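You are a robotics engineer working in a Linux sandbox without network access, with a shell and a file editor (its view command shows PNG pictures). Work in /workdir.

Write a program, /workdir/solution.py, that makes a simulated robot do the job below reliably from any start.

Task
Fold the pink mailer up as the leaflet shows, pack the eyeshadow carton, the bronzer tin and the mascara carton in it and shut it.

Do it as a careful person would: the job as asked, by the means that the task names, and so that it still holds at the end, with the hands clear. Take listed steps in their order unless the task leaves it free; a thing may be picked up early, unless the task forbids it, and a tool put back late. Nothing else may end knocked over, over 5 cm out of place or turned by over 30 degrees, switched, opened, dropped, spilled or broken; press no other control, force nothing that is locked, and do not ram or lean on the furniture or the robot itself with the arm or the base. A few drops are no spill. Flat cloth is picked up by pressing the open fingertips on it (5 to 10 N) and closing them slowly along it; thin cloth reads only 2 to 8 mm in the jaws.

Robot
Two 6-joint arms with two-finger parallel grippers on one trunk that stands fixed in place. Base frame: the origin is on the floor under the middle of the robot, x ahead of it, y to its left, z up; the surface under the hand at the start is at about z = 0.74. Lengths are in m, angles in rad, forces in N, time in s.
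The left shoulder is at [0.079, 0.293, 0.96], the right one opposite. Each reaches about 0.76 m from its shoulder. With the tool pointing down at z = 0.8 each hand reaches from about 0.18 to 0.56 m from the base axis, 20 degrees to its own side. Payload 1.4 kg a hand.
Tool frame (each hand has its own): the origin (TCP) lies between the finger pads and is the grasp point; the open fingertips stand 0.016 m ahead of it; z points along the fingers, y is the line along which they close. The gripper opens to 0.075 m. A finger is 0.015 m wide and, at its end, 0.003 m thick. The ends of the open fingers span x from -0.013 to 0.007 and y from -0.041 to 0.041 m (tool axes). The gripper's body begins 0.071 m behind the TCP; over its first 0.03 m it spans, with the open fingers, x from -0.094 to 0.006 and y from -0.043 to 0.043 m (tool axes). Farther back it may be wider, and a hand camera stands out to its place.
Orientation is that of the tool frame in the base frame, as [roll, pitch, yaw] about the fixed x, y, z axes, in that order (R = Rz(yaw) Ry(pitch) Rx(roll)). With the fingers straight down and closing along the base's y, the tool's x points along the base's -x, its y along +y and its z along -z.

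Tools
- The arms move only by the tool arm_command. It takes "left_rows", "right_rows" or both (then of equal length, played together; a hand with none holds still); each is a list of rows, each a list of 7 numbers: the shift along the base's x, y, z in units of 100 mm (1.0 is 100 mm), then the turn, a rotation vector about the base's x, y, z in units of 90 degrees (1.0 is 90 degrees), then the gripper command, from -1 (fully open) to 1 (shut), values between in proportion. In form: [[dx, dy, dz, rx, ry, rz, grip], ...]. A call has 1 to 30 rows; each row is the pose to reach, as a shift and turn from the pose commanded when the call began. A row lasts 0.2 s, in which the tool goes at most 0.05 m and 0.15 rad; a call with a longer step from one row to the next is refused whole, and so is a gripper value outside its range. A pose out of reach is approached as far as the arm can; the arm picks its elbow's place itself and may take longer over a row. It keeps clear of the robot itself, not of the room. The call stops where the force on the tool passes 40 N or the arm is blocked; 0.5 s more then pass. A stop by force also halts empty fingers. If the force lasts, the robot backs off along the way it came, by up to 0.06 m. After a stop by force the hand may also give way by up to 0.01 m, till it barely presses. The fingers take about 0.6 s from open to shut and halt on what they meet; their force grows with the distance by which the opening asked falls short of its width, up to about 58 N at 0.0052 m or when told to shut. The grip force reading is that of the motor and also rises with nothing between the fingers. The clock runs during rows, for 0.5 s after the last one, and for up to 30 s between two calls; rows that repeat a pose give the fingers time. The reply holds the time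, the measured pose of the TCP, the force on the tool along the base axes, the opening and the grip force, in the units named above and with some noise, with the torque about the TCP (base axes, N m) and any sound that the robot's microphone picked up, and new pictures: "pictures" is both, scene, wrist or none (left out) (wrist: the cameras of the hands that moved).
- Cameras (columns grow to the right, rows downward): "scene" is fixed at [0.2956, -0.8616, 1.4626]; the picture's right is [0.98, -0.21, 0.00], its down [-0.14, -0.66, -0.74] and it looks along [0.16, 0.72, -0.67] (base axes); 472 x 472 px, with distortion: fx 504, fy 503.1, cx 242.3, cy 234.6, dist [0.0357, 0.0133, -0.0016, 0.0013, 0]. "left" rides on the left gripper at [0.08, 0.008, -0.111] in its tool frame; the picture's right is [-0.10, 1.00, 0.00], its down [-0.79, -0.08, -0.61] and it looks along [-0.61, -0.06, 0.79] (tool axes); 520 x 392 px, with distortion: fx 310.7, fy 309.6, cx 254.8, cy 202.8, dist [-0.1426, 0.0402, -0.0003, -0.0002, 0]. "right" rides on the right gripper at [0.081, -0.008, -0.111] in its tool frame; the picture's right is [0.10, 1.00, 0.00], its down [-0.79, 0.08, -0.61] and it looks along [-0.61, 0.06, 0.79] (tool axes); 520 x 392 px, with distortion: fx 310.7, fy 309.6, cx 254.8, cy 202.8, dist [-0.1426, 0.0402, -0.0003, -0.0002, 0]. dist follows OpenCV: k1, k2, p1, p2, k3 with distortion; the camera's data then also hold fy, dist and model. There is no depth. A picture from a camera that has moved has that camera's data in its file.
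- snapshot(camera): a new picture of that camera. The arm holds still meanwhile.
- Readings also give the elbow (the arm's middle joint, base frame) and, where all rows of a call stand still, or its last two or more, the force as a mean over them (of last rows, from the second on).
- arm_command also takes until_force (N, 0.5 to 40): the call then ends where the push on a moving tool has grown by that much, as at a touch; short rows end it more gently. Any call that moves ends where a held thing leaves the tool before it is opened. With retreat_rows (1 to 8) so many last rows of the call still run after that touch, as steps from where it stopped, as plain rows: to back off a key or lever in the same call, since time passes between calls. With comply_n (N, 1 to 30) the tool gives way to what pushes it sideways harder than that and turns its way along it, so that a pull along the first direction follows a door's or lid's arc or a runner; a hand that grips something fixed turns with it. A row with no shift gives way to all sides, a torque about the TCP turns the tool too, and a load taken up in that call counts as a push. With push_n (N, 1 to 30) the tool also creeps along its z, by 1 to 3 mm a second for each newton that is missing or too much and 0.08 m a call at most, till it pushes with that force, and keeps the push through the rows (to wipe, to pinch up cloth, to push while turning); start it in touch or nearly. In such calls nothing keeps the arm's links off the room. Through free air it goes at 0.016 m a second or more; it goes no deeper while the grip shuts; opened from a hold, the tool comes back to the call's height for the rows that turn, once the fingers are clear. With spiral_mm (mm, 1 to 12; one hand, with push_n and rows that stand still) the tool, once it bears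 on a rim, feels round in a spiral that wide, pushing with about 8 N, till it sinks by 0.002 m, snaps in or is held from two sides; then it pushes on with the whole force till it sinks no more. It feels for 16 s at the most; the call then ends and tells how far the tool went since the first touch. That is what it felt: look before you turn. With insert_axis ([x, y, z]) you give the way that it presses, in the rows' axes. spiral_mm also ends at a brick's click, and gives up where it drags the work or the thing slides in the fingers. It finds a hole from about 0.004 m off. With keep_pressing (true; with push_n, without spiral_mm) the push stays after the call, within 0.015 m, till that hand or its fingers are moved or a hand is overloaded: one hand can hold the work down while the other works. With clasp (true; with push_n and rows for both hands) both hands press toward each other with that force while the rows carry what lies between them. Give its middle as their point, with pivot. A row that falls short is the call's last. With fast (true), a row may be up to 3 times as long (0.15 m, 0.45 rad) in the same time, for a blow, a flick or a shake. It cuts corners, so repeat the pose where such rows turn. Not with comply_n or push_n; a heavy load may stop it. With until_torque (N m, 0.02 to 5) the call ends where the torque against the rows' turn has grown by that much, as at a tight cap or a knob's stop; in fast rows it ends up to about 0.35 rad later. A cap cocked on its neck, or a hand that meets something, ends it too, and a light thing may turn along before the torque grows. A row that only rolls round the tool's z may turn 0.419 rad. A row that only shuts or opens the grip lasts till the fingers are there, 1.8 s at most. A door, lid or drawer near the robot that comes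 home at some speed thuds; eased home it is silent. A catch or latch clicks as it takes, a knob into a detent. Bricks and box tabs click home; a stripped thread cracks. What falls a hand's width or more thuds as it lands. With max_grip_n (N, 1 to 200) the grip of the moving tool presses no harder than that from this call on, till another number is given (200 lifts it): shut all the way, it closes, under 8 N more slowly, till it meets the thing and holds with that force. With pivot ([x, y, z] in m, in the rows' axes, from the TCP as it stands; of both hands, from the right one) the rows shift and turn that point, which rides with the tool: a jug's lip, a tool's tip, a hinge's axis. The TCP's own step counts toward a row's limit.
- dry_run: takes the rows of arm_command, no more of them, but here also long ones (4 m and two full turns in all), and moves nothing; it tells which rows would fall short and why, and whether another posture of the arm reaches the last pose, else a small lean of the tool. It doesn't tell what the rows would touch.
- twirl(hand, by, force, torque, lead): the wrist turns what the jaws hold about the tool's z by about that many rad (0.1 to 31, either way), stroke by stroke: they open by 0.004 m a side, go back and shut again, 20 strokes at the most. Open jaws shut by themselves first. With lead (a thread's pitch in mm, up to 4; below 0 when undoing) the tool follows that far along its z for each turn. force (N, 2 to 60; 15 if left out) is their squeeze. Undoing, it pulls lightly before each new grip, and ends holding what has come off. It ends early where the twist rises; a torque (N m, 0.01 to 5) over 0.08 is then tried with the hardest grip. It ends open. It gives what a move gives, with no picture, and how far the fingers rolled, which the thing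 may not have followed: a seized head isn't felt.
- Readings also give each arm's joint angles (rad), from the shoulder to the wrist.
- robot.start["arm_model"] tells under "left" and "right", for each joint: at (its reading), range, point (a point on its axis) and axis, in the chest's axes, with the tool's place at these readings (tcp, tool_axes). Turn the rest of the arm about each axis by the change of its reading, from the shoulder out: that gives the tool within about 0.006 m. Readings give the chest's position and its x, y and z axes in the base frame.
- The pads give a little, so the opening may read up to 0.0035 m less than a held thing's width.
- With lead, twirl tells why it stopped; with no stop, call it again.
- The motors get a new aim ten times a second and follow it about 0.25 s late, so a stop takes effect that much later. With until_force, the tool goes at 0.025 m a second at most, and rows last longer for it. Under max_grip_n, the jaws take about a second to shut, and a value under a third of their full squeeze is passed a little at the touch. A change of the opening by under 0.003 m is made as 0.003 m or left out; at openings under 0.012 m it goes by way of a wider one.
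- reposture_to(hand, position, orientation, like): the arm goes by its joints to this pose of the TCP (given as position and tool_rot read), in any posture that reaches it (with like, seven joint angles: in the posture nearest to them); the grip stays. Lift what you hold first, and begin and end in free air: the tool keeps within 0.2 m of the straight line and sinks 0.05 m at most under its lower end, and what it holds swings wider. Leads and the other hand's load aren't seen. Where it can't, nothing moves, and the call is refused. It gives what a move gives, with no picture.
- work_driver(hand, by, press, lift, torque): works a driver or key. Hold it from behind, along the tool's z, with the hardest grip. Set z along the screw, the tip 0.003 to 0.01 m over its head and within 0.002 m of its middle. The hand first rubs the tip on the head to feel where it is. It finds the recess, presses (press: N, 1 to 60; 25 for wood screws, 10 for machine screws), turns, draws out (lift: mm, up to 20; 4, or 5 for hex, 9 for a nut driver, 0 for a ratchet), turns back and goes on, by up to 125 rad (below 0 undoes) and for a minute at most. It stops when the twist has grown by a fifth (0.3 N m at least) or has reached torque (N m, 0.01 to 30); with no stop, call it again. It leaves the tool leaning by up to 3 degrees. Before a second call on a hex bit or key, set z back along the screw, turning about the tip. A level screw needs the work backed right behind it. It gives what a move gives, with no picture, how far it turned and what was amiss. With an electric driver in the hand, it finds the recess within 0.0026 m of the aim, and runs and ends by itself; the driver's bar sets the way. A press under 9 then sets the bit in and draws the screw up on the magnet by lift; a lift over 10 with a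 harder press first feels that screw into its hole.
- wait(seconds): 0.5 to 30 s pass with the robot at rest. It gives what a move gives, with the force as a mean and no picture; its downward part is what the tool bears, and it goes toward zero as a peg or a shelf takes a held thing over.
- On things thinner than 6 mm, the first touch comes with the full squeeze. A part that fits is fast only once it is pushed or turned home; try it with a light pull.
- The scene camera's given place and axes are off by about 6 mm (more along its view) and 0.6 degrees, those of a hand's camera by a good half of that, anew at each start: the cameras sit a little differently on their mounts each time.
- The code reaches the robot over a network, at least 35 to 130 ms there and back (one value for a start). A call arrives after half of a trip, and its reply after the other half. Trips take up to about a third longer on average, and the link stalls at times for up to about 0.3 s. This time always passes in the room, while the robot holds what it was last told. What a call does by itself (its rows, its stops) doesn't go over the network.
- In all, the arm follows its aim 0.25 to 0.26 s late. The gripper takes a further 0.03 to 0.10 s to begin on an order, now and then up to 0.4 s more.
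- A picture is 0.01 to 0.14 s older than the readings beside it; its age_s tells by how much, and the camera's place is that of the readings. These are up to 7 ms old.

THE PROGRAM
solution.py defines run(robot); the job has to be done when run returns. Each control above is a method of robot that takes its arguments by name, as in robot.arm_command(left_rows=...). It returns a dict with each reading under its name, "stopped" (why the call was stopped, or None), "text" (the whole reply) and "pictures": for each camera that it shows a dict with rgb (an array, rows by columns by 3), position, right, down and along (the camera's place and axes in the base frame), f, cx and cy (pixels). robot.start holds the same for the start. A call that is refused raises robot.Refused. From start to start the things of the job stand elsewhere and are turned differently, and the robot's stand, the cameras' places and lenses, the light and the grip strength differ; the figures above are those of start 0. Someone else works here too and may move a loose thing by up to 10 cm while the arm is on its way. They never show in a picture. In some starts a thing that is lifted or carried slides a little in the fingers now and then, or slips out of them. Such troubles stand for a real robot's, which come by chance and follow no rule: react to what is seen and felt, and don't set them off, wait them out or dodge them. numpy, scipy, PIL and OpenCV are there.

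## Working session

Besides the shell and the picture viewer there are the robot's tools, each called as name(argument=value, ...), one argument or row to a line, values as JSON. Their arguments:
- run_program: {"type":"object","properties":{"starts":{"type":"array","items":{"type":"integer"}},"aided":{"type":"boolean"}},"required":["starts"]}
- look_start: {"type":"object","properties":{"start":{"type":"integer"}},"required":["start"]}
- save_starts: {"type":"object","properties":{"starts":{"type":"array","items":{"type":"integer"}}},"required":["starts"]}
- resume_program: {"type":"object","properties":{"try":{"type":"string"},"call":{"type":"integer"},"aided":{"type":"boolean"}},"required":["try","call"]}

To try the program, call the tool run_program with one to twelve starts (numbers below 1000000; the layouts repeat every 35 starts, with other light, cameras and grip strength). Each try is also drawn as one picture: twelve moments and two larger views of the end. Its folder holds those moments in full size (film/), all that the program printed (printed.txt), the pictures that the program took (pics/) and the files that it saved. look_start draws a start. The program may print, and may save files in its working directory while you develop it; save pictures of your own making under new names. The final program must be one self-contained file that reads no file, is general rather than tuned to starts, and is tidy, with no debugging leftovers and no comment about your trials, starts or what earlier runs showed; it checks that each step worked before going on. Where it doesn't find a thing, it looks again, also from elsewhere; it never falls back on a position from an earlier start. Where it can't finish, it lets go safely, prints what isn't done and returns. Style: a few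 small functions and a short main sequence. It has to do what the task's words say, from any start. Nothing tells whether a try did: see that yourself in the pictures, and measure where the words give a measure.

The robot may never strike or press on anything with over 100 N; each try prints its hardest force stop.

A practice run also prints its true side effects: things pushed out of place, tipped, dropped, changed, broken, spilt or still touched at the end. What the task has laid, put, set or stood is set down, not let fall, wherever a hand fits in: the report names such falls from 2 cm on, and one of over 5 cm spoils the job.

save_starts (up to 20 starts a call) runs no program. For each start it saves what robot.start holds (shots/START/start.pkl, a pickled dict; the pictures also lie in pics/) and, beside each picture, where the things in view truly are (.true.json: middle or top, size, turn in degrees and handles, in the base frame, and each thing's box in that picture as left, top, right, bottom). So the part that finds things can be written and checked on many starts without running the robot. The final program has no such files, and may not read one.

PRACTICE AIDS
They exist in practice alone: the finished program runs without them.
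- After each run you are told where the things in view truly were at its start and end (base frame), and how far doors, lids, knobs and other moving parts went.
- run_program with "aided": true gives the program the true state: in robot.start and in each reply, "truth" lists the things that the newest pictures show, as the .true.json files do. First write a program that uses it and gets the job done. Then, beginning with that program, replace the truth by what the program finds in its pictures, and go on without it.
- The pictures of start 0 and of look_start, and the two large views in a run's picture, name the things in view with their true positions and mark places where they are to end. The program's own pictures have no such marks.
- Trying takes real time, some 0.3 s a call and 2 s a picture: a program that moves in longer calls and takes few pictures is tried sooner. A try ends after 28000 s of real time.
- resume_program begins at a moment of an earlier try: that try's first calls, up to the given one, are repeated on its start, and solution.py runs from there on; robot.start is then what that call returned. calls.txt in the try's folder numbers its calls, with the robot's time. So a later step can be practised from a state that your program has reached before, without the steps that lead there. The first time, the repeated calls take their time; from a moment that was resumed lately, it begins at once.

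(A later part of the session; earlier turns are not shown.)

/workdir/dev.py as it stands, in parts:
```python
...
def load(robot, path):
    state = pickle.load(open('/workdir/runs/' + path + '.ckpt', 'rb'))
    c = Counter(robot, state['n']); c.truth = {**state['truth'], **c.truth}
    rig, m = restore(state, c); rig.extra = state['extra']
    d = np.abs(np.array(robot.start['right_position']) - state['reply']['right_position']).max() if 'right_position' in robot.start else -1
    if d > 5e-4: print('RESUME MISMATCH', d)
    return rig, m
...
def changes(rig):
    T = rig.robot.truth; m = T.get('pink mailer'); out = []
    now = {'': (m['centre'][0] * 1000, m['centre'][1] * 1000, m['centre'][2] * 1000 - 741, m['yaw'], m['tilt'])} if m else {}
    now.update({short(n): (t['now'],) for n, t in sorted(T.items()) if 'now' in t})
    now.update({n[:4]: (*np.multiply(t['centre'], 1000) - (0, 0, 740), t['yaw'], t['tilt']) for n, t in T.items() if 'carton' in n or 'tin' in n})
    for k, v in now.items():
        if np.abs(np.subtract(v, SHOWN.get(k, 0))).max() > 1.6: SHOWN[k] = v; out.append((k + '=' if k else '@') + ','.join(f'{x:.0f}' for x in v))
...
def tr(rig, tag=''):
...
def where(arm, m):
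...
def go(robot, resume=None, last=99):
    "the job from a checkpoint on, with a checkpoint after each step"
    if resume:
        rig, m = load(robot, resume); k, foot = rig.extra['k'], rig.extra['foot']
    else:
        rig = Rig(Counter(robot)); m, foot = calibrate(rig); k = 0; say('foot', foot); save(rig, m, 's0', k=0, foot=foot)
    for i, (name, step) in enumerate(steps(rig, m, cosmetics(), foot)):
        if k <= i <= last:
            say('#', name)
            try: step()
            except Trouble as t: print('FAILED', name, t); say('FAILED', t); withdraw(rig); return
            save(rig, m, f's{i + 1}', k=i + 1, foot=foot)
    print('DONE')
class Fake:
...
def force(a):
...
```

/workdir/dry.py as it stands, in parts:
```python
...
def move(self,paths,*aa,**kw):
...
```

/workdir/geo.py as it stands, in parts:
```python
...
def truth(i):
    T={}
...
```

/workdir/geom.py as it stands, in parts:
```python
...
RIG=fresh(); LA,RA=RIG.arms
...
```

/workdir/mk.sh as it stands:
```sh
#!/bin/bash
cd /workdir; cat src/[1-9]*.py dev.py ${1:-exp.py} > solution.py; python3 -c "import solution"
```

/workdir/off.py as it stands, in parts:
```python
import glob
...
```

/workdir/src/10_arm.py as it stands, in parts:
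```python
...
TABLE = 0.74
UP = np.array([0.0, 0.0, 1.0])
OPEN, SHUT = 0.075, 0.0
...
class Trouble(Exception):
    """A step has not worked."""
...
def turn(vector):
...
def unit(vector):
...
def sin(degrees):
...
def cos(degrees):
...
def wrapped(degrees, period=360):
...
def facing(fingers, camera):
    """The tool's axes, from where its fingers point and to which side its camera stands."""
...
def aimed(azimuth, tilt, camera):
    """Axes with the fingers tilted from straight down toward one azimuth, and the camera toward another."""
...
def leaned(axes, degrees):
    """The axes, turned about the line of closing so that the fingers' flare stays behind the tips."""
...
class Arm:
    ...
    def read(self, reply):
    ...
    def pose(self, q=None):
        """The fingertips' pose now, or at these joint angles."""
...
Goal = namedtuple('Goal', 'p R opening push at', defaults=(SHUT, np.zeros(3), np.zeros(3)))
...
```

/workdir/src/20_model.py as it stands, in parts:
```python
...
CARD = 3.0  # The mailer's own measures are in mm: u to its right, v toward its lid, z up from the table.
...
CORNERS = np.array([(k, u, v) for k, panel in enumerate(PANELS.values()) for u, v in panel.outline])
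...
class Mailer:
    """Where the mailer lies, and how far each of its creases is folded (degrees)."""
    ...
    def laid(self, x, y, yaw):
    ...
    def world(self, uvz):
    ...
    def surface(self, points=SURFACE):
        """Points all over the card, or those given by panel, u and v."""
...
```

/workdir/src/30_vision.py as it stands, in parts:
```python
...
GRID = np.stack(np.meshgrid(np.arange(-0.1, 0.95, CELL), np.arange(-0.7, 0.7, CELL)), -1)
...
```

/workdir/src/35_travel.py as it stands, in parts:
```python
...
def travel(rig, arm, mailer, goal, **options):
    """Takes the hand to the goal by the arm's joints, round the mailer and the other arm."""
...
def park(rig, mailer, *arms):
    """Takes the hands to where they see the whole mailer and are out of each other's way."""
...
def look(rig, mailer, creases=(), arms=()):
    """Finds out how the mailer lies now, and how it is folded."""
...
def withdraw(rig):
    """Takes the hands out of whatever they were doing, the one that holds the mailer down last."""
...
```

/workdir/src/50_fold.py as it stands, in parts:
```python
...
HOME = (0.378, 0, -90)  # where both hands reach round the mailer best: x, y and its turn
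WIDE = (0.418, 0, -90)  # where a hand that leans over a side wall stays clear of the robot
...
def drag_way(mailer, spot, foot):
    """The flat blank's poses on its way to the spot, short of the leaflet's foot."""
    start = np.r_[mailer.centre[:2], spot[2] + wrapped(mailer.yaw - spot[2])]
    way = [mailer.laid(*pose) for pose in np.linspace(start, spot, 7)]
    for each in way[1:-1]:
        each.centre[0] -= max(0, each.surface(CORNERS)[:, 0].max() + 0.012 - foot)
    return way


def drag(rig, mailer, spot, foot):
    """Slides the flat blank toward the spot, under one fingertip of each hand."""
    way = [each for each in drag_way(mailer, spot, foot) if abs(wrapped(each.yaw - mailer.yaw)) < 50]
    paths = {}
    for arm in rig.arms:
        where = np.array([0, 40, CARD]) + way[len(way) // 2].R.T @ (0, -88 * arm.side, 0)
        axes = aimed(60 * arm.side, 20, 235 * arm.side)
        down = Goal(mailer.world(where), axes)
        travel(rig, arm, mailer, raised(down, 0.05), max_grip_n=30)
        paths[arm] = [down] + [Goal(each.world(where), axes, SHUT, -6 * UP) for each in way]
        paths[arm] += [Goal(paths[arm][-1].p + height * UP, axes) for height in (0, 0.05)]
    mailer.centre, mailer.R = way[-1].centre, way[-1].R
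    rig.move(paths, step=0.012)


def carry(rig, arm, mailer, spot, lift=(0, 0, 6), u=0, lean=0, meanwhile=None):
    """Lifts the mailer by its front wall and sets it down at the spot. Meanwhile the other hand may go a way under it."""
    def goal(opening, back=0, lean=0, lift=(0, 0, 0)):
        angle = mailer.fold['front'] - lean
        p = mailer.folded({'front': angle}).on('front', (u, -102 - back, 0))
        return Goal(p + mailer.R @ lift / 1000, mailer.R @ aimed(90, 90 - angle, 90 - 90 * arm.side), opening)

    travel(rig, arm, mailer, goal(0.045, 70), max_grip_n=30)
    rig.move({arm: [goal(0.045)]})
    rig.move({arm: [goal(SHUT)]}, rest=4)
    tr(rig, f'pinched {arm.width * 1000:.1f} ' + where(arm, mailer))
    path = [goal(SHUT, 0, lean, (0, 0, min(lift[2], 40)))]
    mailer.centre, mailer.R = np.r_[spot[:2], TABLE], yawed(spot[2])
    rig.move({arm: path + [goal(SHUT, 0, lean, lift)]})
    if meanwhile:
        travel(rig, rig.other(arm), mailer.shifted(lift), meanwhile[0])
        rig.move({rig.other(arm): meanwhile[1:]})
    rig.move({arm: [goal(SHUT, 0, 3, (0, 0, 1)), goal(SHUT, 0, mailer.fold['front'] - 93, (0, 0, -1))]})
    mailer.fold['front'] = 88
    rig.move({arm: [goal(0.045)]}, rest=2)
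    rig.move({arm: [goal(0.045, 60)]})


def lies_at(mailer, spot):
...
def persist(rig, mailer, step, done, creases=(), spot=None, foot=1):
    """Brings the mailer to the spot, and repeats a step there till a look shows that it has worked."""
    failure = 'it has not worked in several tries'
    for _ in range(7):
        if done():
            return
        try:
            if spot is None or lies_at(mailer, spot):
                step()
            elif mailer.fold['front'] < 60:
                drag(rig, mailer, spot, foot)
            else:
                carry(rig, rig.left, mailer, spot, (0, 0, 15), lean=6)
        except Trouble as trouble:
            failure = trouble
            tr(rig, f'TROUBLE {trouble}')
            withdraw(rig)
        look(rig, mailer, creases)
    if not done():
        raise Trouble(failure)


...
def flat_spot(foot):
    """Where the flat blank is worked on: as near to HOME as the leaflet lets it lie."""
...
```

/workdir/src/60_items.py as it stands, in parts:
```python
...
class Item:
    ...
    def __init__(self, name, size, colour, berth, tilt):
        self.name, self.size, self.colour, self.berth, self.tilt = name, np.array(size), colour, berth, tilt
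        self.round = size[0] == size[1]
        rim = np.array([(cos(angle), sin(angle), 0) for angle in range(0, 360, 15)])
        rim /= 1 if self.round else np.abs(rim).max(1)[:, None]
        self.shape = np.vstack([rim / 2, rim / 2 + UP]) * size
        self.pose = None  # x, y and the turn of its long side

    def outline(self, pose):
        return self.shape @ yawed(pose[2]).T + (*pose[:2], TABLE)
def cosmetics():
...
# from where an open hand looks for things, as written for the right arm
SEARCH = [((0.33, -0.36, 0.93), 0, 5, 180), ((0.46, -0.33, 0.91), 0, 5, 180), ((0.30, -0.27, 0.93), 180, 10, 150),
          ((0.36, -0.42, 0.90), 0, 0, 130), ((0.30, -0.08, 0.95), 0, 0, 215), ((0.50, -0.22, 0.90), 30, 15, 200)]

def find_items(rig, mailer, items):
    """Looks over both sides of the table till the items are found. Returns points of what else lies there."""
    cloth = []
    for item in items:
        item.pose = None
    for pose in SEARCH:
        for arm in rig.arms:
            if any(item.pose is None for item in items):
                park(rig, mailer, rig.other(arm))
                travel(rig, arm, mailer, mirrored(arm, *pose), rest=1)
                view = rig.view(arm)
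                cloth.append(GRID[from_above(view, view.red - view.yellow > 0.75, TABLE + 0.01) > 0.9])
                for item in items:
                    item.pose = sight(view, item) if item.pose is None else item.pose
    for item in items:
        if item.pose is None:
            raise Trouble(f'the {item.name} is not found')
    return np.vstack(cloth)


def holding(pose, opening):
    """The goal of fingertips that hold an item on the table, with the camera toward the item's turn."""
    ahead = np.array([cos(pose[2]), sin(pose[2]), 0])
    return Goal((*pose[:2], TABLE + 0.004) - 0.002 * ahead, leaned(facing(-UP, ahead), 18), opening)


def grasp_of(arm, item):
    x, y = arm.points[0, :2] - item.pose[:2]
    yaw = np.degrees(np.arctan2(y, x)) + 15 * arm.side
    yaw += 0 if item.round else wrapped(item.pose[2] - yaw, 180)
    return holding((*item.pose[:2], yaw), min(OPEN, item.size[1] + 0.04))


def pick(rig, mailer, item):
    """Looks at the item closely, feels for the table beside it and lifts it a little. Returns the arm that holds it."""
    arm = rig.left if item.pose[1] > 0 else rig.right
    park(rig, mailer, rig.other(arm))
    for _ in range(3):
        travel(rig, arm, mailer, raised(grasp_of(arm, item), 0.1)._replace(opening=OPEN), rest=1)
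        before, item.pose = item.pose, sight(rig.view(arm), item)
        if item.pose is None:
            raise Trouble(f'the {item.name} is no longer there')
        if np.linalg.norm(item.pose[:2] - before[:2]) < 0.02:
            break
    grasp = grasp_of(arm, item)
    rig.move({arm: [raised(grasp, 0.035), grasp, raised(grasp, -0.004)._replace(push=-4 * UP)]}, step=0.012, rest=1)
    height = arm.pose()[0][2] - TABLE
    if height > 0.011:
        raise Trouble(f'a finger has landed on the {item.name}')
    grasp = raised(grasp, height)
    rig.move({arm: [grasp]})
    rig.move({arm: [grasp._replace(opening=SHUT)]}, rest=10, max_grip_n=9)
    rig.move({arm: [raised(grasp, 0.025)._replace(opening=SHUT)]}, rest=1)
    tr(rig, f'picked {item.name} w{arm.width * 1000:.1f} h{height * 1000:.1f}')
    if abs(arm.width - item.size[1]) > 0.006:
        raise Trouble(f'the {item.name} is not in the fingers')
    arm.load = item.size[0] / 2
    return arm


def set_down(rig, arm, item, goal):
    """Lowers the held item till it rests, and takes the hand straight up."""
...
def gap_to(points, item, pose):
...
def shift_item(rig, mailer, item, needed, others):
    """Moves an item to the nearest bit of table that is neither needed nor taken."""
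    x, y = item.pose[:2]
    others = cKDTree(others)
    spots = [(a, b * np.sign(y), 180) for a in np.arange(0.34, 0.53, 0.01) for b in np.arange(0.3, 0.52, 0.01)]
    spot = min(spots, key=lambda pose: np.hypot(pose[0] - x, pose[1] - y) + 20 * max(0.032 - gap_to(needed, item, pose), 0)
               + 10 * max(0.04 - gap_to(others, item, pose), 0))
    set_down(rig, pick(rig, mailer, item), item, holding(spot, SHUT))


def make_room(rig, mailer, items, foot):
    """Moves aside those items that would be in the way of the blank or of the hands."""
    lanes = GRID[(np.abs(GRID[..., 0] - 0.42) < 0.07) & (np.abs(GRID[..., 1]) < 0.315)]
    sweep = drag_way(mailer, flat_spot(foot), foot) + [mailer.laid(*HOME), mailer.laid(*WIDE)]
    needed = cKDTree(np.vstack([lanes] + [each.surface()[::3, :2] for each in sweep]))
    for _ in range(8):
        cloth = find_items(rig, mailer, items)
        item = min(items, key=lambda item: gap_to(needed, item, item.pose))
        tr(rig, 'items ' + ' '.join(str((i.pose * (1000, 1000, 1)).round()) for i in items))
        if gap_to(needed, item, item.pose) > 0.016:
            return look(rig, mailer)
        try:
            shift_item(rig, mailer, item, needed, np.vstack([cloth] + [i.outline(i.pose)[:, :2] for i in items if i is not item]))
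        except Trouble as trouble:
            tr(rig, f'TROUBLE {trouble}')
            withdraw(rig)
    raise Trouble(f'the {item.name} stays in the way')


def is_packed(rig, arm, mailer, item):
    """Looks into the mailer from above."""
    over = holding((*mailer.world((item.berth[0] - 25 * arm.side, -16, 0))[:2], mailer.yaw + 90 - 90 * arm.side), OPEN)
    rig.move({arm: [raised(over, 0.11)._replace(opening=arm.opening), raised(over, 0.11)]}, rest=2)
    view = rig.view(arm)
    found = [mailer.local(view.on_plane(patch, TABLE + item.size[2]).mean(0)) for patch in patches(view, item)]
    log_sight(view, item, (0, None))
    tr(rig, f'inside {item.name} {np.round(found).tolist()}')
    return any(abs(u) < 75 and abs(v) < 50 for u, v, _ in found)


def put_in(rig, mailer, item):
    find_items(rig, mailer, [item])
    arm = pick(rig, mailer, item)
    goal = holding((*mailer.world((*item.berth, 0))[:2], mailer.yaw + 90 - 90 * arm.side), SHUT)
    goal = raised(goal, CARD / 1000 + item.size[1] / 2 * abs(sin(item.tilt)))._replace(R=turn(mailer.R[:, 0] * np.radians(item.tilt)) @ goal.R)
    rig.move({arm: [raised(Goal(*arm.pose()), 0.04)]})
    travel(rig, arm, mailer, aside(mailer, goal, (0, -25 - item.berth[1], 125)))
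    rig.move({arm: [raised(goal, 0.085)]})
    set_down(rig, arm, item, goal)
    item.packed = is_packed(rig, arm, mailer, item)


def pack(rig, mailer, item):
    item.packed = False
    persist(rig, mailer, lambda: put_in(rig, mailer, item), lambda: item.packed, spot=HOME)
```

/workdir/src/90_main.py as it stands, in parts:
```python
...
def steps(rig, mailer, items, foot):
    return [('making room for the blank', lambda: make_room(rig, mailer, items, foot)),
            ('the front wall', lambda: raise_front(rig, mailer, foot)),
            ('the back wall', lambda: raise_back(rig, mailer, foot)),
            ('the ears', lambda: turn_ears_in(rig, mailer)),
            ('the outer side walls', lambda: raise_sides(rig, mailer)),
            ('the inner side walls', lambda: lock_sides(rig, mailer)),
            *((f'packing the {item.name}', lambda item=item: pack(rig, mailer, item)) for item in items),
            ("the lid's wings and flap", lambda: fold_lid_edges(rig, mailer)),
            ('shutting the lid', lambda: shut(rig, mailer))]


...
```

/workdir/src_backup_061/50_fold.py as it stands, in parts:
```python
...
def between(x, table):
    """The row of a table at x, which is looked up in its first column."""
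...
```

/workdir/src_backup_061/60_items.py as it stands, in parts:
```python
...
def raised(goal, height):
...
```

View /workdir/runs/062_start19/film.png

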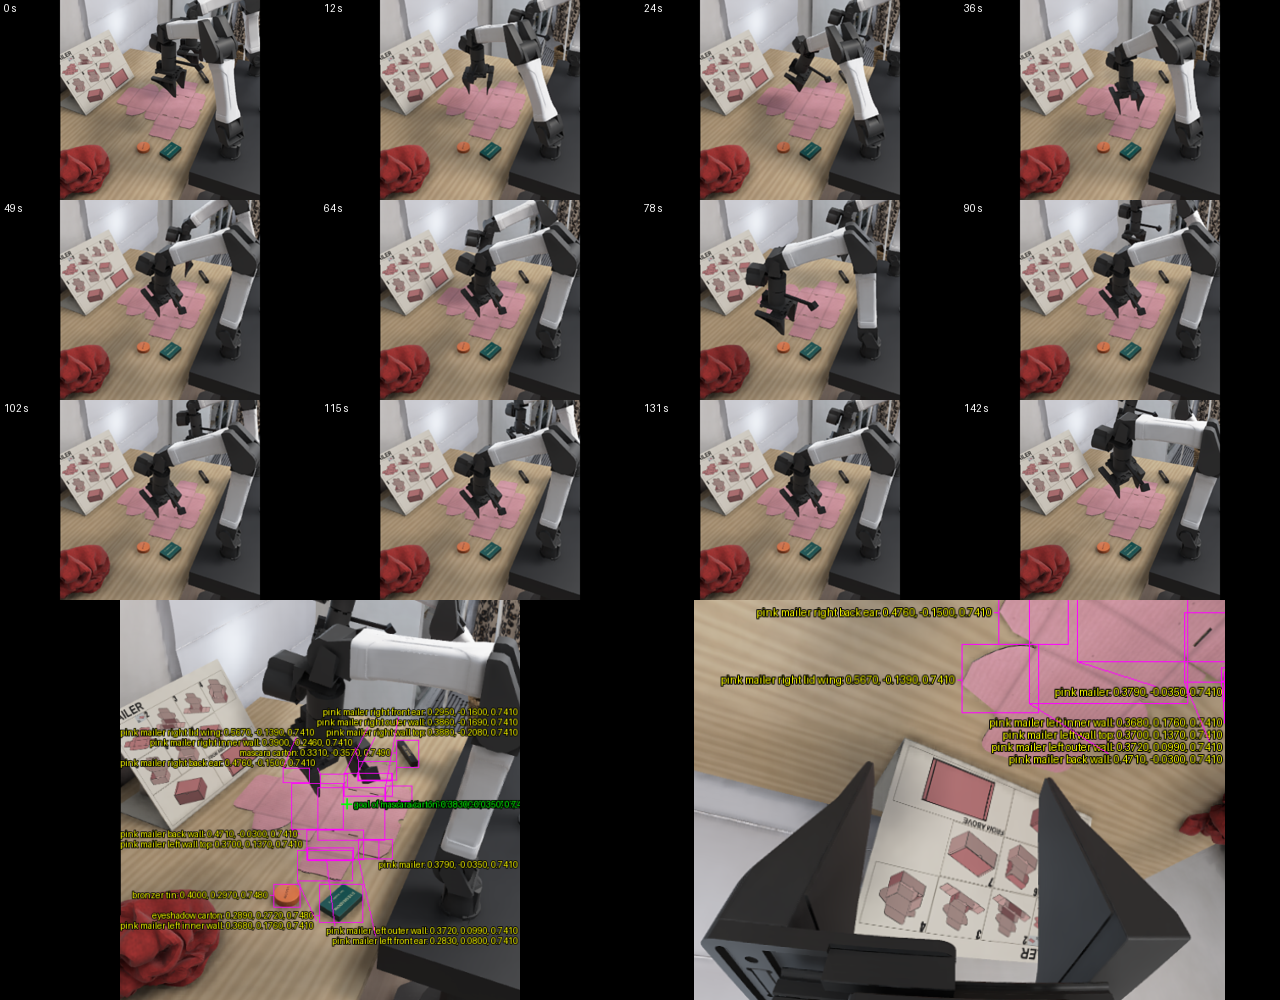

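```bash
cd /workdir; sed -n 20,60p geom.py; python3 - <<'E'
exec(open('/workdir/geom.py').read())
import json
print(RIG.left.range)
for i in range(35):
    T={t['name']:t for f in glob.glob(f'/workdir/shots/{i}/**/*.true.json',recursive=True) for t in (lambda j: j if isinstance(j,list) else j.get('things',j))(json.load(open(f)))}
    print(i,*['%s %.0f,%.0f,%.0f'%(n[:4],T[n]['centre'][0]*1000,T[n]['centre'][1]*1000,T[n]['yaw']) for n in ('pink mailer','eyeshadow carton','bronzer tin','mascara carton') if n in T])
E
```

```text
    F=FING+(0,w*500,0); H=np.vstack([F,F*(1,-1,1),BODY])
    links=np.vstack([np.linspace(P[i],P[j],n) for i,j,n in ((2,3,14),(3,4,5))]+[[P[3]+A[3]*.015,P[3]-A[3]*.015]])
    return p+H@R.T/1000, -H[:,2]*(np.arange(len(H))<2*len(F))+200*(np.arange(len(H))>=2*len(F)), links
DT=np.array([cv2.distanceTransform(1-p.mask,cv2.DIST_L2,5) for p in PANELS.values()])
def panel_dist(m,P,skip=()):
    R,t=m.frames(); X=np.einsum('kji,knj->kni',R,P[None]-t[:,None])*1000
    u=np.clip(np.round(X[...,0]+260),0,519).astype(int); v=np.clip(np.round(X[...,1]+140),0,459).astype(int)
    out=np.hypot(X[...,0]+260-u,X[...,1]+140-v); D=np.hypot(DT[np.arange(len(R))[:,None],v,u]+np.where(out>1,out,0),X[...,2])-1.5
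    for s in skip: D[NAMES.index(s)]=1e3
    return D
def platform(P): return np.hypot(np.maximum(P[:,0]-.14,0),np.maximum(np.maximum(P[:,2]-.915,.80-P[:,2]),0))*1000
def clearances(m,items,skip=(),tip=25):
    "items: list of (arm, goal, seed q). Returns dict of clearances in mm"
    out={}; sent=[]; qs=[]
    for a,g,q0 in items:
        g=Goal(*g); a.lead=np.zeros(6); q,e=a.solve(g.p,g.R,q0); a.aim=q; s=a.aim_at(q,np.array(g.push,float),g.at); n=a.name[0]; qs.append(q)
        P,depth,links=cloud(a,q,g.opening); far=depth>tip
        D=panel_dist(m,P[far],skip); k=D.min(1).argmin(); out[n+':'+short(NAMES[k])]=D.min()
        out[n+':table']=min((P[far,2].min()-TABLE)*1000+5,(links[:,2].min()-TABLE)*1000-40)
        out[n+':linkcard']=panel_dist(m,links).min()-38
        S=cloud(a,s,g.opening,False); sent.append(S)
        out[n+':plat']=min(platform(S[0]).min(),platform(S[2]).min()-35)-15
        out[n+':lim']=np.minimum(s-a.range[:,0],a.range[:,1]-s).min()*150-e*3000
        if len(items)>1: sent.append((P,depth,links))
    if len(items)>1:
        d=[]
        for A,B in ((sent[0],sent[2]),(sent[1],sent[3])):
            TA,TB=cKDTree(A[0]),cKDTree(B[0]); d.append(min(TA.query(B[0][::2])[0].min()*1000,TA.query(B[2])[0].min()*1000-38,TB.query(A[2])[0].min()*1000-38,cKDTree(A[2]).query(B[2])[0].min()*1000-76))
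        out['hands']=min(d)-20
    return out,qs
def brief(c,lim=25): return ' '.join(f'{k}={v:.0f}' for k,v in sorted(c.items(),key=lambda x:x[1]) if v<lim)
def fresh():
    rig=Rig(type('R',(),dict(start=start(19)))); return rig
def picture(m,items,eyes=((-.1,-.5,1.1),(.36,0,1.7),(.36,-.9,.85)),f=900):
    ims=[]
    for eye in eyes:
        eye=np.array(eye,float); look=m.centre+(0,0,.08); z=unit(look-eye); x=unit(np.cross(z,UP if abs(z[2])<.95 else (1,0,0))); y=np.cross(z,x)
        v=View(dict(rgb=np.zeros((420,520,3),np.uint8),position=eye,right=x,down=y,along=z,f=f*np.linalg.norm(look-eye),cx=260,cy=210)); im=np.full((420,520,3),255,np.uint8)
        for n,p in PANELS.items(): cv2.polylines(im,[v.project(m.on(n,np.c_[p.outline,0*p.outline[:,0]])).round().astype(np.int32)],True,(150,80,220),1,cv2.LINE_AA)
        for (a,g,q),col in zip(items,((200,60,0),(0,130,0))):
            P,d,l=cloud(a,a.solve(g[0],g[1],q)[0],Goal(*g).opening)
[[-2.58309  3.01942]
 [-1.53589  2.05949]
 [ 0.03491  3.05433]
 [-1.53589  1.53589]
 [ 0.03491  3.10669]
 [-2.05949  2.05949]]
0 pink 478,-37,-151 eyes 379,263,55 bron 537,270,6 masc 432,-478,160
1 pink 399,72,-122 eyes 328,341,-81 bron 516,394,-129 masc 434,-413,70
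2 pink 412,-9,-116 eyes 324,308,45 bron 429,309,126 masc 431,-353,-179
3 pink 345,-35,-63 eyes 272,340,72 bron 422,288,-6 masc 430,-327,34
4 pink 365,172,-123 eyes 357,506,74 bron 507,459,153 masc 415,-259,117
5 pink 442,-18,-83 eyes 399,402,70 bron 559,346,148 masc 457,-338,53
6 pink 288,-96,-86 eyes 281,271,91 bron 402,280,133 masc 337,-458,-115
7 pink 378,-119,-127 eyes 341,176,-56 bron 480,230,20 masc 385,-444,-122
8 pink 314,37,-81 eyes 369,340,-91 bron 514,428,117 masc 369,-313,67
9 pink 428,-28,-68 eyes 478,372,-162 bron 603,346,-40 masc 531,-422,132
10 pink 299,-30,-59 eyes 251,263,-176 bron 416,258,-20 masc 306,-363,117
11 pink 401,-114,-86 eyes 440,213,-69 bron 569,196,148 masc 445,-450,-27
12 pink 461,94,-121 eyes 432,375,144 bron 587,409,60 masc 447,-389,-178
13 pink 351,120,-104 eyes 289,372,-175 bron 513,337,104 masc 424,-390,-120
14 pink 406,-66,-113 eyes 395,235,113 bron 526,260,-127 masc 403,-422,177
15 pink 317,-14,-154 eyes 249,218,-65 bron 459,250,127 masc 346,-503,-103
16 pink 329,-28,-77 eyes 259,306,174 bron 431,300,150 masc 296,-439,-146
17 pink 400,-43,-40 eyes 323,347,-128 bron 489,441,24 masc 379,-386,5
18 pink 393,-15,-125 eyes 398,263,-1 bron 447,346,-174 masc 446,-471,149
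19 pink 379,-35,-87 eyes 289,272,73 bron 400,297,-75 masc 331,-357,-54
20 pink 342,80,-115 eyes 313,439,-1 bron 427,421,-91 masc 341,-335,-85
21 pink 437,-51,-79 eyes 389,293,50 bron 595,341,114 masc 472,-388,128
22 pink 444,65,-110 eyes 322,368,-49 bron 455,416,-105 masc 483,-387,154
23 pink 367,-64,-76 eyes 366,249,85 bron 454,273,-16 masc 457,-407,-5
24 pink 324,-85,-91 eyes 242,227,122 bron 369,342,-96 masc 388,-487,164
25 pink 286,-59,-74 eyes 325,337,-82 bron 464,262,4 masc 375,-383,-95
26 pink 420,-42,-83 eyes 372,285,143 bron 541,314,-142 masc 529,-412,117
27 pink 319,83,-117 eyes 319,452,143 bron 367,349,9 masc 358,-285,-126
28 pink 436,51,-71 eyes 464,358,-176 bron 614,320,-93 masc 455,-322,-159
29 pink 442,-48,-75 eyes 474,254,11 bron 592,225,-47 masc 474,-431,-8
30 pink 421,-61,-76 eyes 419,302,112 bron 551,279,45 masc 447,-416,12
31 pink 438,-150,-103 eyes 371,277,-73 bron 547,261,-26 masc 435,-456,-31
32 pink 354,-91,-111 eyes 350,296,-134 bron 448,203,-80 masc 411,-478,83
33 pink 415,-119,-126 eyes 335,229,-112 bron 488,346,-6 masc 398,-414,123
34 pink 420,22,-60 eyes 322,326,104 bron 539,376,56 masc 478,-352,136
```

```bash
cd /workdir; python3 - <<'E'
import re
s=open('src/60_items.py').read()
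a=s.index('SEARCH = ['); b=s.index('def find_items')
s=s[:a]+'''SEARCH = [((0.32, -0.26, 0.99), 0, 10, 105), ((0.31, -0.44, 0.96), 0, 0, 180), ((0.25, -0.39, 0.96), 0, 0, 180),
          ((0.27, -0.43, 0.97), 270, 10, 225), ((0.36, -0.44, 0.97), 0, 0, 210), ((0.27, -0.14, 0.99), 0, 0, 200),
          ((0.48, -0.22, 0.95), 0, 5, 190)]


'''+s[b:]
s=s.replace('''def holding(pose, opening):
    """The goal of fingertips that hold an item on the table, with the camera toward the item's turn."""
    ahead = np.array([cos(pose[2]), sin(pose[2]), 0])
    return Goal((*pose[:2], TABLE + 0.004) - 0.002 * ahead, leaned(facing(-UP, ahead), 18), opening)


def grasp_of(arm, item):
    x, y = arm.points[0, :2] - item.pose[:2]
    yaw = np.degrees(np.arctan2(y, x)) + 15 * arm.side
    yaw += 0 if item.round else wrapped(item.pose[2] - yaw, 180)
    return holding((*item.pose[:2], yaw), min(OPEN, item.size[1] + 0.04))


def pick(rig, mailer, item):
''','''def holding(pose, lean, opening=SHUT, short=0.002):
    """The goal of fingertips that hold an item on the table, with the camera toward the item's turn."""
    ahead = np.array([cos(pose[2]), sin(pose[2]), 0])
    return Goal((*pose[:2], TABLE + 0.004) - short * ahead, leaned(facing(-UP, ahead), lean), opening)


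def overhead(pose):
    """The goal from which a hand's camera sees an item whole."""
    return raised(holding(pose, 0, OPEN, -0.035), 0.14)


def as_grasped(arm, item):
    """The item's pose, with the turn that the hand takes most easily."""
    x, y = arm.points[0, :2] - item.pose[:2]
    yaw = np.degrees(np.arctan2(y, x)) + 15 * arm.side
    return (*item.pose[:2], yaw if item.round else yaw + wrapped(item.pose[2] - yaw, 180))


def pick(rig, mailer, item, lean):
''')
s=s.replace("raised(grasp_of(arm, item), 0.1)._replace(opening=OPEN), rest=1)","overhead(as_grasped(arm, item)), rest=1)")
s=s.replace("grasp = grasp_of(arm, item)\n","grasp = holding(as_grasped(arm, item), lean, min(OPEN, item.size[1] + 0.04))\n")
s=s.replace("set_down(rig, pick(rig, mailer, item), item, holding(spot, SHUT))","set_down(rig, pick(rig, mailer, item, -12), item, holding(spot, -12))")
a=s.index('def make_room'); b=s.index('def is_packed')
s=s[:a]+'''def make_room(rig, mailer, items, poses):
    """Moves aside the items that are in the way of the mailer in these poses or of the hands, or too near the robot."""
    x, y = np.moveaxis(GRID, -1, 0)
    lanes = GRID[(np.abs(x - 0.42) < 0.07) & (np.abs(y) < 0.315)]
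    needed = cKDTree(np.vstack([lanes] + [each.surface()[::3, :2] for each in poses]))
    for _ in range(8):
        cloth = find_items(rig, mailer, items)
        item = next((item for item in items if gap_to(needed, item, item.pose) < 0.016 or item.pose[0] < 0.305), None)
        tr(rig, 'items ' + ' '.join(str((i.pose * (1000, 1000, 1)).round()) for i in items))
        if not item:
            return
        try:
            shift_item(rig, mailer, item, needed, np.vstack([cloth] + [i.outline(i.pose)[:, :2] for i in items if i is not item]))
        except Trouble as trouble:
            tr(rig, f'TROUBLE {trouble}')
            withdraw(rig)
    raise Trouble(f'the {item.name} stays in the way')


def clear_table(rig, mailer, items, foot):
    make_room(rig, mailer, items, drag_way(mailer, flat_spot(foot), foot) + [mailer.laid(*HOME), mailer.laid(*WIDE)])
    look(rig, mailer)


'''+s[b:]
s=s.replace('''mailer.yaw + 90 - 90 * arm.side), OPEN)
''','''mailer.yaw + 90 - 90 * arm.side), 0, OPEN)
''')
s=s.replace('''def put_in(rig, mailer, item):
    find_items(rig, mailer, [item])
    arm = pick(rig, mailer, item)
''','''def put_in(rig, mailer, item, items):
    make_room(rig, mailer, [each for each in items if not each.packed], [mailer])
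    arm = pick(rig, mailer, item, 18)
''').replace("mailer.yaw + 90 - 90 * arm.side), SHUT)","mailer.yaw + 90 - 90 * arm.side), 18)")
s=s.replace('''def pack(rig, mailer, item):
    item.packed = False
    persist(rig, mailer, lambda: put_in(rig, mailer, item)''','''def pack(rig, mailer, item, items):
    persist(rig, mailer, lambda: put_in(rig, mailer, item, items)''')
s=s.replace("        self.pose = None  # x, y and the turn of its long side\n","        self.pose = None  # x, y and the turn of its long side\n        self.packed = False\n")
open('src/60_items.py','w').write(s)
s=open('src/90_main.py').read()
s=s.replace("make_room(rig, mailer, items, foot)","clear_table(rig, mailer, items, foot)").replace("pack(rig, mailer, item))","pack(rig, mailer, item, items))")
open('src/90_main.py','w').write(s)
s=open('dev.py').read()
s=s.replace("    for i, (name, step) in enumerate(steps(rig, m, cosmetics(), foot)):","    items = cosmetics()\n    for j, it in enumerate(items): it.packed = k > 6 + j\n    for i, (name, step) in enumerate(steps(rig, m, items, foot)):")
open('dev.py','w').write(s)
E
cat > exp.py <<'E'
def run(robot):
    rig, m = load(robot, '062_start0/s1'); foot = rig.extra['foot']; spot = flat_spot(foot)
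    way = drag_way(m, spot, foot); paths = {}
    for arm in rig.arms:
        where_ = np.array([0, 40, CARD]) + way[len(way) // 2].R.T @ (0, -88 * arm.side, 0)
        axes = aimed(60 * arm.side, 20, 235 * arm.side)
        down = Goal(m.world(where_), axes)
        travel(rig, arm, m, raised(down, 0.05), max_grip_n=30)
        paths[arm] = [down] + [Goal(each.world(where_), axes, SHUT, -6 * UP) for each in way]
    for k in range(8):
        rig.move({a: [p[k]] for a, p in paths.items()}, step=.012, pictures='both')
        print(k, *[f'{a.name[0]} {(a.pose()[0]*1000).round()} e{((a.pose()[0]-paths[a][k].p)*1000).round()} F{np.round(rig.reply[a.name+"_force"])}' for a in rig.arms], changes(rig))
E
./mk.sh
```

```text
(no output)
```

resume_program(
  try="062_start0",
  call=77,
  aided=true,
)

```text
start 0: the program ran to its end; ended at 128 s after 10 calls; force stops 0; side effects: gift front is still touched; gift back is still touched; picture: runs/063_start0/film.png
truly, at the start (base frame, m): pink mailer middle [0.478, -0.037, 0.741], turned -151.0 degrees; eyeshadow carton middle [0.379, 0.263, 0.748], turned 55.0 degrees; pink mailer inside top [0.479, -0.041, 0.743], turned -151.0 degrees; bronzer tin middle [0.537, 0.27, 0.748], turned 6.0 degrees; mascara carton middle [0.432, -0.478, 0.749], turned 160.0 degrees; pink mailer right inner wall middle [0.294, -0.141, 0.741], turned to -0.0 degrees (shut 90.0, open 0.0); pink mailer right wall top middle [0.327, -0.122, 0.741], turned to -0.0 degrees (shut 90.0, open 0.0); pink mailer right outer wall middle [0.361, -0.103, 0.741], turned to -0.0 degrees (shut 90.0, open 0.0); pink mailer front wall middle [0.432, 0.043, 0.741], turned to 0.0 degrees (shut 90.0, open 0.0); pink mailer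 right back ear middle [0.418, -0.175, 0.741], turned to 0.0 degrees (shut 90.0, open 0.0); pink mailer right front ear middle [0.328, -0.017, 0.741], turned to -0.0 degrees (shut 90.0, open 0.0); pink mailer left front ear middle [0.538, 0.101, 0.741], turned to -0.0 degrees (shut 90.0, open 0.0); pink mailer right lid wing middle [0.468, -0.252, 0.741], turned to 0.0 degrees (shut 90.0, open 0.0); pink mailer back wall middle [0.523, -0.117, 0.741], turned to -0.0 degrees (shut 90.0, open 0.0); pink mailer left outer wall middle [0.594, 0.029, 0.741], turned to -0.0 degrees (shut 90.0, open 0.0); pink mailer lid middle [0.567, -0.196, 0.741], turned to -0.0 degrees (shut 90.0, open 0.0)
truly, at the end (base frame, m): pink mailer middle [0.419, 0.01, 0.741], turned -136.0 degrees; eyeshadow carton middle [0.367, 0.381, 0.748], turned 1.0 degrees; pink mailer inside top [0.421, 0.007, 0.743], turned -136.0 degrees; mascara carton middle [0.432, -0.478, 0.749], turned 160.0 degrees; pink mailer front wall middle [0.355, 0.076, 0.741], turned to -0.0 degrees (shut 90.0, open 0.0); pink mailer right back ear middle [0.395, -0.138, 0.742], turned to 0.1 degrees (shut 90.0, open 0.0); pink mailer back wall middle [0.483, -0.056, 0.741], turned to -0.0 degrees (shut 90.0, open 0.0); pink mailer right lid wing middle [0.464, -0.199, 0.742], turned to 0.1 degrees (shut 90.0, open 0.0); pink mailer left front ear middle [0.442, 0.159, 0.742], turned to 0.0 degrees (shut 90.0, open 0.0); pink mailer lid middle [0.546, -0.121, 0.742], turned to 0.0 degrees (shut 90.0, open 0.0); pink mailer right outer wall middle [0.322, -0.083, 0.742], turned to 0.0 degrees (shut 90.0, open 0.0); pink mailer left outer wall middle [0.515, 0.104, 0.742], turned to 0.0 degrees (shut 90.0, open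 0.0); pink mailer right wall top middle [0.295, -0.11, 0.742], turned to 0.0 degrees (shut 90.0, open 0.0); pink mailer right front ear middle [0.269, -0.008, 0.742], turned to 0.1 degrees (shut 90.0, open 0.0); pink mailer left wall top middle [0.543, 0.131, 0.742], turned to -0.0 degrees (shut 90.0, open 0.0); pink mailer right inner wall middle [0.267, -0.136, 0.742], turned to 0.0 degrees (shut 90.0, open 0.0)
truly, parts that move: pink mailer right inner wall turns from 90 (shut) to 0 (open) degrees: -0 at the start, -0 to -0 on the way, 0 at the end; pink mailer right wall top turns from 90 (shut) to 0 (open) degrees: -0 at the start, -0 to -0 on the way, 0 at the end; pink mailer right outer wall turns from 90 (shut) to 0 (open) degrees: -0 at the start, -0 to -0 on the way, 0 at the end; pink mailer front wall turns from 90 (shut) to 0 (open) degrees: 0 at the start, 0 to 0 on the way, -0 at the end; pink mailer right back ear turns from 90 (shut) to 0 (open) degrees: 0 at the start, 0 to 0.1 on the way, 0.1 at the end; pink mailer right front ear turns from 90 (shut) to 0 (open) degrees: -0 at the start, -0 to 0.1 on the way, 0.1 at the end; pink mailer left front ear turns from 90 (shut) to 0 (open) degrees: -0 at the start, -0 to -0 on the way, 0 at the end; pink mailer right lid wing turns from 90 (shut) to 0 (open) degrees: 0 at the start, 0 to 0.1 on the way, 0.1 at the end
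0 l [514.   1. 745.] e[-2. -0.  2.] F[-2.  2.  3.] r [ 462. -168.  744.] e[-1. -1.  1.] F[0. 0. 4.] @478,-37,1,-151,0 eyes=367,381,8,1,0 bron=537,270,8,6,0 masc=432,-478,9,160,0
1 l [514.   1. 746.] e[-2. -1.  3.] F[-8.  6.  9.] r [ 463. -167.  744.] e[-0. -0.  1.] F[-1. -0. 10.] 
2 l [511.   2. 746.] e[ 17. -11.   3.] F[ 9. -5.  1.] r [ 462. -166.  743.] e[ 4. -7.  0.] F[ 6. -1.  6.] 
3 l [488.  15. 745.] e[ 17. -10.   2.] F[ 5. -2.  3.] r [ 459. -161.  743.] e[  6. -11.   0.] F[ 5. -2.  5.] @470,-32,0,-148,0
4 l [461.  25. 744.] e[ 12. -12.   1.] F[ 8. -5.  3.] r [ 455. -153.  743.] e[  6. -13.   0.] F[5. 0. 4.] @462,-25,0,-147,0
5 l [437.  33. 744.] e[ 11. -13.   1.] F[ 7. -4.  2.] r [ 448. -140.  743.] e[  4. -12.   0.] F[ 6. -0.  7.] @447,-12,0,-143,0
6 l [414.  43. 745.] e[ 11. -13.   2.] F[ 6. -3.  4.] r [ 441. -128.  743.] e[  3. -12.   0.] F[ 4. -0.  3.] @431,1,0,-139,0
7 l [393.  55. 745.] e[ 13. -11.   2.] F[ 5. -3.  2.] r [ 435. -116.  743.] e[  4. -14.   0.] F[ 3. -0.  4.] @419,10,0,-136,0
```

```bash
cd /workdir; cat > exp.py <<'E'
def run(robot):
    rig, m = load(robot, '062_start0/s1'); a = rig.left
    travel(rig, a, m, raised(Goal(m.world((0,40,3)), aimed(-60,20,-235)), .05), max_grip_n=30)
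    def truly(): t = rig.robot.truth['pink mailer']; return np.array(t['centre'][:2])*1000, t['yaw']
    c0 = truly()[0]
    for press, axes, opening, ff, d in ((6, aimed(-60,20,-235), SHUT, 0, (-1,0,0)), (12, aimed(-60,20,-235), SHUT, 0, (0,1,0)), (3, aimed(-60,20,-235), SHUT, 0, (1,0,0)), (6, aimed(0,0,-235), .06, 0, (0,-1,0)), (6, aimed(0,0,-235), SHUT, 0, (-1,0,0))):
        d = np.array(d, float); p = m.world((0, 30, 3)) + np.r_[truly()[0] - c0, 0] / 1000
        rig.move({a: [Goal(p + .02*UP, axes, opening), Goal(p, axes, opening), Goal(p, axes, opening, -press*UP)]}, step=.012, rest=2, pictures='both')
        h0, b0, F0 = a.pose()[0], truly(), force(a)
        rig.move({a: [Goal(p + .06*d, axes, opening, -press*UP)]}, step=.008, pictures='both')
        print(press, opening, d, 'F0', F0.round(1), 'F', force(a).round(1), 'hand', ((a.pose()[0]-h0)*1000).round(), 'card', (truly()[0]-b0[0]).round(), truly()[1]-b0[1])
        rig.move({a: [Goal(a.pose()[0] + .02*UP, axes, opening)]})
E
./mk.sh
```

```text
(no output)
```

resume_program(
  try="062_start0",
  call=77,
  aided=true,
)

```text
start 0: the program crashed; ended at 133 s after 9 calls; force stops 0; side effects: gift is still touched; picture: runs/064_start0/film.png
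truly, at the start (base frame, m): pink mailer middle [0.478, -0.037, 0.741], turned -151.0 degrees; eyeshadow carton middle [0.379, 0.263, 0.748], turned 55.0 degrees; pink mailer inside top [0.479, -0.041, 0.743], turned -151.0 degrees; bronzer tin middle [0.537, 0.27, 0.748], turned 6.0 degrees; mascara carton middle [0.432, -0.478, 0.749], turned 160.0 degrees; pink mailer right inner wall middle [0.294, -0.141, 0.741], turned to -0.0 degrees (shut 90.0, open 0.0); pink mailer right wall top middle [0.327, -0.122, 0.741], turned to -0.0 degrees (shut 90.0, open 0.0); pink mailer right outer wall middle [0.361, -0.103, 0.741], turned to -0.0 degrees (shut 90.0, open 0.0); pink mailer front wall middle [0.432, 0.043, 0.741], turned to 0.0 degrees (shut 90.0, open 0.0); pink mailer right back ear middle [0.418, -0.175, 0.741], turned to 0.0 degrees (shut 90.0, open 0.0); pink mailer right front ear middle [0.328, -0.017, 0.741], turned to -0.0 degrees (shut 90.0, open 0.0); pink mailer left front ear middle [0.538, 0.101, 0.741], turned to -0.0 degrees (shut 90.0, open 0.0); pink mailer right lid wing middle [0.468, -0.252, 0.741], turned to 0.0 degrees (shut 90.0, open 0.0); pink mailer back wall middle [0.523, -0.117, 0.741], turned to -0.0 degrees (shut 90.0, open 0.0); pink mailer left outer wall middle [0.594, 0.029, 0.741], turned to -0.0 degrees (shut 90.0, open 0.0); pink mailer lid middle [0.567, -0.196, 0.741], turned to -0.0 degrees (shut 90.0, open 0.0)
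truly, at the end (base frame, m): pink mailer middle [0.474, -0.016, 0.742], turned -151.0 degrees; eyeshadow carton middle [0.367, 0.381, 0.748], turned 1.0 degrees; pink mailer inside top [0.476, -0.019, 0.743], turned -151.0 degrees; bronzer tin middle [0.537, 0.27, 0.748], turned 6.0 degrees; mascara carton middle [0.432, -0.478, 0.749], turned 160.0 degrees; pink mailer back wall middle [0.519, -0.096, 0.742], turned to -0.0 degrees (shut 90.0, open 0.0); pink mailer left back ear middle [0.623, -0.037, 0.742], turned to 0.0 degrees (shut 90.0, open 0.0); pink mailer left outer wall middle [0.591, 0.049, 0.742], turned to 0.0 degrees (shut 90.0, open 0.0); pink mailer front wall middle [0.43, 0.065, 0.742], turned to 0.0 degrees (shut 90.0, open 0.0); pink mailer lid middle [0.562, -0.175, 0.742], turned to -0.0 degrees (shut 90.0, open 0.0); pink mailer left wall top middle [0.625, 0.068, 0.742], turned to -0.0 degrees (shut 90.0, open 0.0); pink mailer right back ear middle [0.413, -0.153, 0.742], turned to 0.0 degrees (shut 90.0, open 0.0); pink mailer left front ear middle [0.535, 0.122, 0.742], turned to 0.0 degrees (shut 90.0, open 0.0); pink mailer right outer wall middle [0.357, -0.08, 0.742], turned to 0.0 degrees (shut 90.0, open 0.0); pink mailer left lid wing middle [0.661, -0.12, 0.742], turned to 0.0 degrees (shut 90.0, open 0.0); pink mailer left inner wall middle [0.659, 0.086, 0.742], turned to 0.0 degrees (shut 90.0, open 0.0)
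truly, parts that move: pink mailer right inner wall turns from 90 (shut) to 0 (open) degrees: -0 at the start, -0 to -0 on the way, -0 at the end; pink mailer right wall top turns from 90 (shut) to 0 (open) degrees: -0 at the start, -0 to -0 on the way, 0 at the end; pink mailer right outer wall turns from 90 (shut) to 0 (open) degrees: -0 at the start, -0 to -0 on the way, 0 at the end; pink mailer front wall turns from 90 (shut) to 0 (open) degrees: 0 at the start, 0 to 0 on the way, 0 at the end; pink mailer right back ear turns from 90 (shut) to 0 (open) degrees: 0 at the start, 0 to 0 on the way, 0 at the end; pink mailer right front ear turns from 90 (shut) to 0 (open) degrees: -0 at the start, -0 to -0 on the way, 0 at the end; pink mailer left front ear turns from 90 (shut) to 0 (open) degrees: -0 at the start, -0 to -0 on the way, 0 at the end; pink mailer right lid wing turns from 90 (shut) to 0 (open) degrees: 0 at the start, 0 to 0 on the way, 0 at the end
6 0.0 [-1.  0.  0.] F0 [  1.7  -1.7 -11.7] F [-2.8 -0.1 -3.8] hand [-36.  -4.  -1.] card [-26.  -4.] 1.0
12 0.0 [0. 1. 0.] F0 [  0.2  -0.4 -14.4] F [-0.1  5.  -8. ] hand [ 0. 24. -0.] card [-1. 19.] -1.0
3 0.0 [1. 0. 0.] F0 [ 0.5 -0.2 -5.6] F [-1.1  2.1  8.7] hand [ 41.   9. -21.] card [28. -3.] -1.0
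Traceback (most recent call last):
  File "solution.py", line 1813, in run
    rig.move({a: [Goal(a.pose()[0] + .02*UP, axes, opening)]})
    ~~~~~~~~^^^^^^^^^^^^^^^^^^^^^^^^^^^^^^^^^^^^^^^^^^^^^^^^^^
  File "solution.py", line 233, in move
    for each in zip(*(arm.way_to(goal, count) for arm, goal in goals.items())):
                ~~~^^^^^^^^^^^^^^^^^^^^^^^^^^^^^^^^^^^^^^^^^^^^^^^^^^^^^^^^^^^
  File "solution.py", line 233, in <genexpr>
    for each in zip(*(arm.way_to(goal, count) for arm, goal in goals.items())):
                      ~~~~~~~~~~^^^^^^^^^^^^^
  File "solution.py", line 1789, in way_checked
    out = _way(self, goal, count); p, R = self.pose(self.aim); e = np.linalg.norm(p - goal.p); an = np.degrees(np.linalg.norm(turn_of(R @ goal.R.T)))
  File "solution.py", line 191, in way_to
    raise Trouble(f"a pose is out of the {self.name} arm's reach")
<run_path>.Trouble: a pose is out of the left arm's reach
```

```bash
cd /workdir
python3 - <<'E'
s=open('src/50_fold.py').read()
a=s.index('def drag(rig'); b=s.index('def carry(')
s=s[:a]+'''def drag(rig, mailer, spot, foot):
    """Slides the flat blank toward the spot, caged between two fingertips in opposite nooks of its outline."""
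    def on_table(arm, p, push=(0, 0, 0)):
        return Goal(p, aimed(0, np.interp(p[0], (0.2, 0.35, 0.6), (-15, 5, 28)), 235 * arm.side), SHUT, np.array(push))

    sense = 1 if mailer.yaw < -86 else -1
    way = [each for each in drag_way(mailer, spot, foot) if sense * (each.yaw + 90) < 7]
    paths = {}
    for arm in rig.arms:
        nook = arm.side * np.array([152, 63 * sense, 0])
        points = [mailer.world(nook + 11 * np.sign(nook))] + [each.world(nook) for each in way]
        travel(rig, arm, mailer, raised(on_table(arm, points[0]), 0.05), max_grip_n=30)
        paths[arm] = [on_table(arm, points[0], -press * UP) for press in (0, 4)]
        paths[arm] += [on_table(arm, b, 3 * unit(b - a) - 4 * UP) for a, b in zip(points, points[1:])]
    mailer.centre, mailer.R = way[-1].centre, way[-1].R
    rig.move(paths, step=0.008)
    s = 'dragged ' + ' '.join(where(arm, mailer) for arm in rig.arms)
    rig.move({arm: [path[-1]._replace(p=path[-1].p + (path[-1].p - arm.pose()[0]) * (1, 1, 0))] for arm, path in paths.items()})
    tr(rig, s + ' > ' + ' '.join(where(arm, mailer) for arm in rig.arms))
    rig.move({arm: [raised(Goal(*arm.pose()), height) for height in (0, 0.05)] for arm in rig.arms})


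'''+s[b:]
s=s.replace("np.linspace(start, spot, 7)]","np.linspace(start, spot, 13)]").replace("    for _ in range(7):\n        if done()","    for _ in range(10):\n        if done()")
open('src/50_fold.py','w').write(s)
E
cat > tmp/drydrag.py <<'E'
src=open('/workdir/dry.py').read().split('foot,first,last=')[0]; exec(src)
import json
RIG.robot=Fake(RIG)
FOOT={}
for i in [int(x) for x in sys.argv[1:]]:
    T={t['name']:t for f in glob.glob(f'/workdir/shots/{i}/**/*.true.json',recursive=True) for t in (lambda j: j if isinstance(j,list) else j.get('things',j))(json.load(open(f)))}
    t=T['pink mailer']; M=Mailer(*t['centre'][:2],t['yaw']); foot=M.surface(CORNERS)[:,0].max()+.03; n=0
    print('#',i,t['centre'],t['yaw'],round(foot,2))
    try:
        while not lies_at(M,flat_spot(foot)): park(RIG,M); drag(RIG,M,flat_spot(foot),foot); n+=1
    except Trouble as e: print(e)
    print(n,'drags')
E
python3 tmp/drydrag.py 0 4 6 7 8 9 10 12 15 16 17 25 27 28 31 34
```

```text
# 0 [0.478, -0.037, 0.741] -151.0 0.75
1 drags
# 4 [0.365, 0.172, 0.741] -123.0 0.69
1 drags
# 6 [0.288, -0.096, 0.741] -86.0 0.62
2 drags
# 7 [0.378, -0.119, 0.741] -127.0 0.69
1 drags
# 8 [0.314, 0.037, 0.741] -81.0 0.65
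2 drags
# 9 [0.428, -0.028, 0.741] -68.0 0.76
2 drags
# 10 [0.299, -0.03, 0.741] -59.0 0.62
2 drags
# 12 [0.461, 0.094, 0.741] -121.0 0.78
1 drags
# 15 [0.317, -0.014, 0.741] -154.0 0.59
drag:72 r:plat=0
1 drags
# 16 [0.329, -0.028, 0.741] -77.0 0.67
2 drags
# 17 [0.4, -0.043, 0.741] -40.0 0.68
2 drags
# 25 [0.286, -0.059, 0.741] -74.0 0.62
2 drags
# 27 [0.319, 0.083, 0.741] -117.0 0.65
1 drags
# 28 [0.436, 0.051, 0.741] -71.0 0.77
2 drags
# 31 [0.438, -0.15, 0.741] -103.0 0.78
1 drags
# 34 [0.42, 0.022, 0.741] -60.0 0.75
2 drags
```

```bash
cd /workdir; python3 - <<'E'
s=open('src/50_fold.py').read()
s=s.replace('''        return Goal(p, aimed(0, np.interp(p[0], (0.2, 0.35, 0.6), (-15, 5, 28)), 235 * arm.side), SHUT, np.array(push))
''','''        tilt, camera = between(p[0], ((0.2, -18, 258), (0.35, 5, 240), (0.6, 28, 235)))
        return Goal(p, aimed(0, tilt, camera * arm.side), SHUT, np.array(push))
''')
open('src/50_fold.py','w').write(s)
E
python3 tmp/drydrag.py 15 0 4 31 10; printf 'def run(robot):\n    go(robot)\n' > exp.py; AT=.378,0,-90 python3 dry.py .75 6 8 && ./mk.sh
```

```text
# 15 [0.317, -0.014, 0.741] -154.0 0.59
1 drags
# 0 [0.478, -0.037, 0.741] -151.0 0.75
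1 drags
# 4 [0.365, 0.172, 0.741] -123.0 0.69
1 drags
# 31 [0.438, -0.15, 0.741] -103.0 0.78
1 drags
# 10 [0.299, -0.03, 0.741] -59.0 0.62
2 drags
# packing the mascara carton
# packing the eyeshadow carton
set_down:145 l:linkcard=0
set_down:146 l:linkcard=-1
set_down:151 l:linkcard=-1
set_down:153 l:linkcard=0
is_packed:197 hands=-1
travel park:92 4.6s end room 84 ball 25
# packing the bronzer tin
TROUBLE a pose is out of the left arm's reach
```

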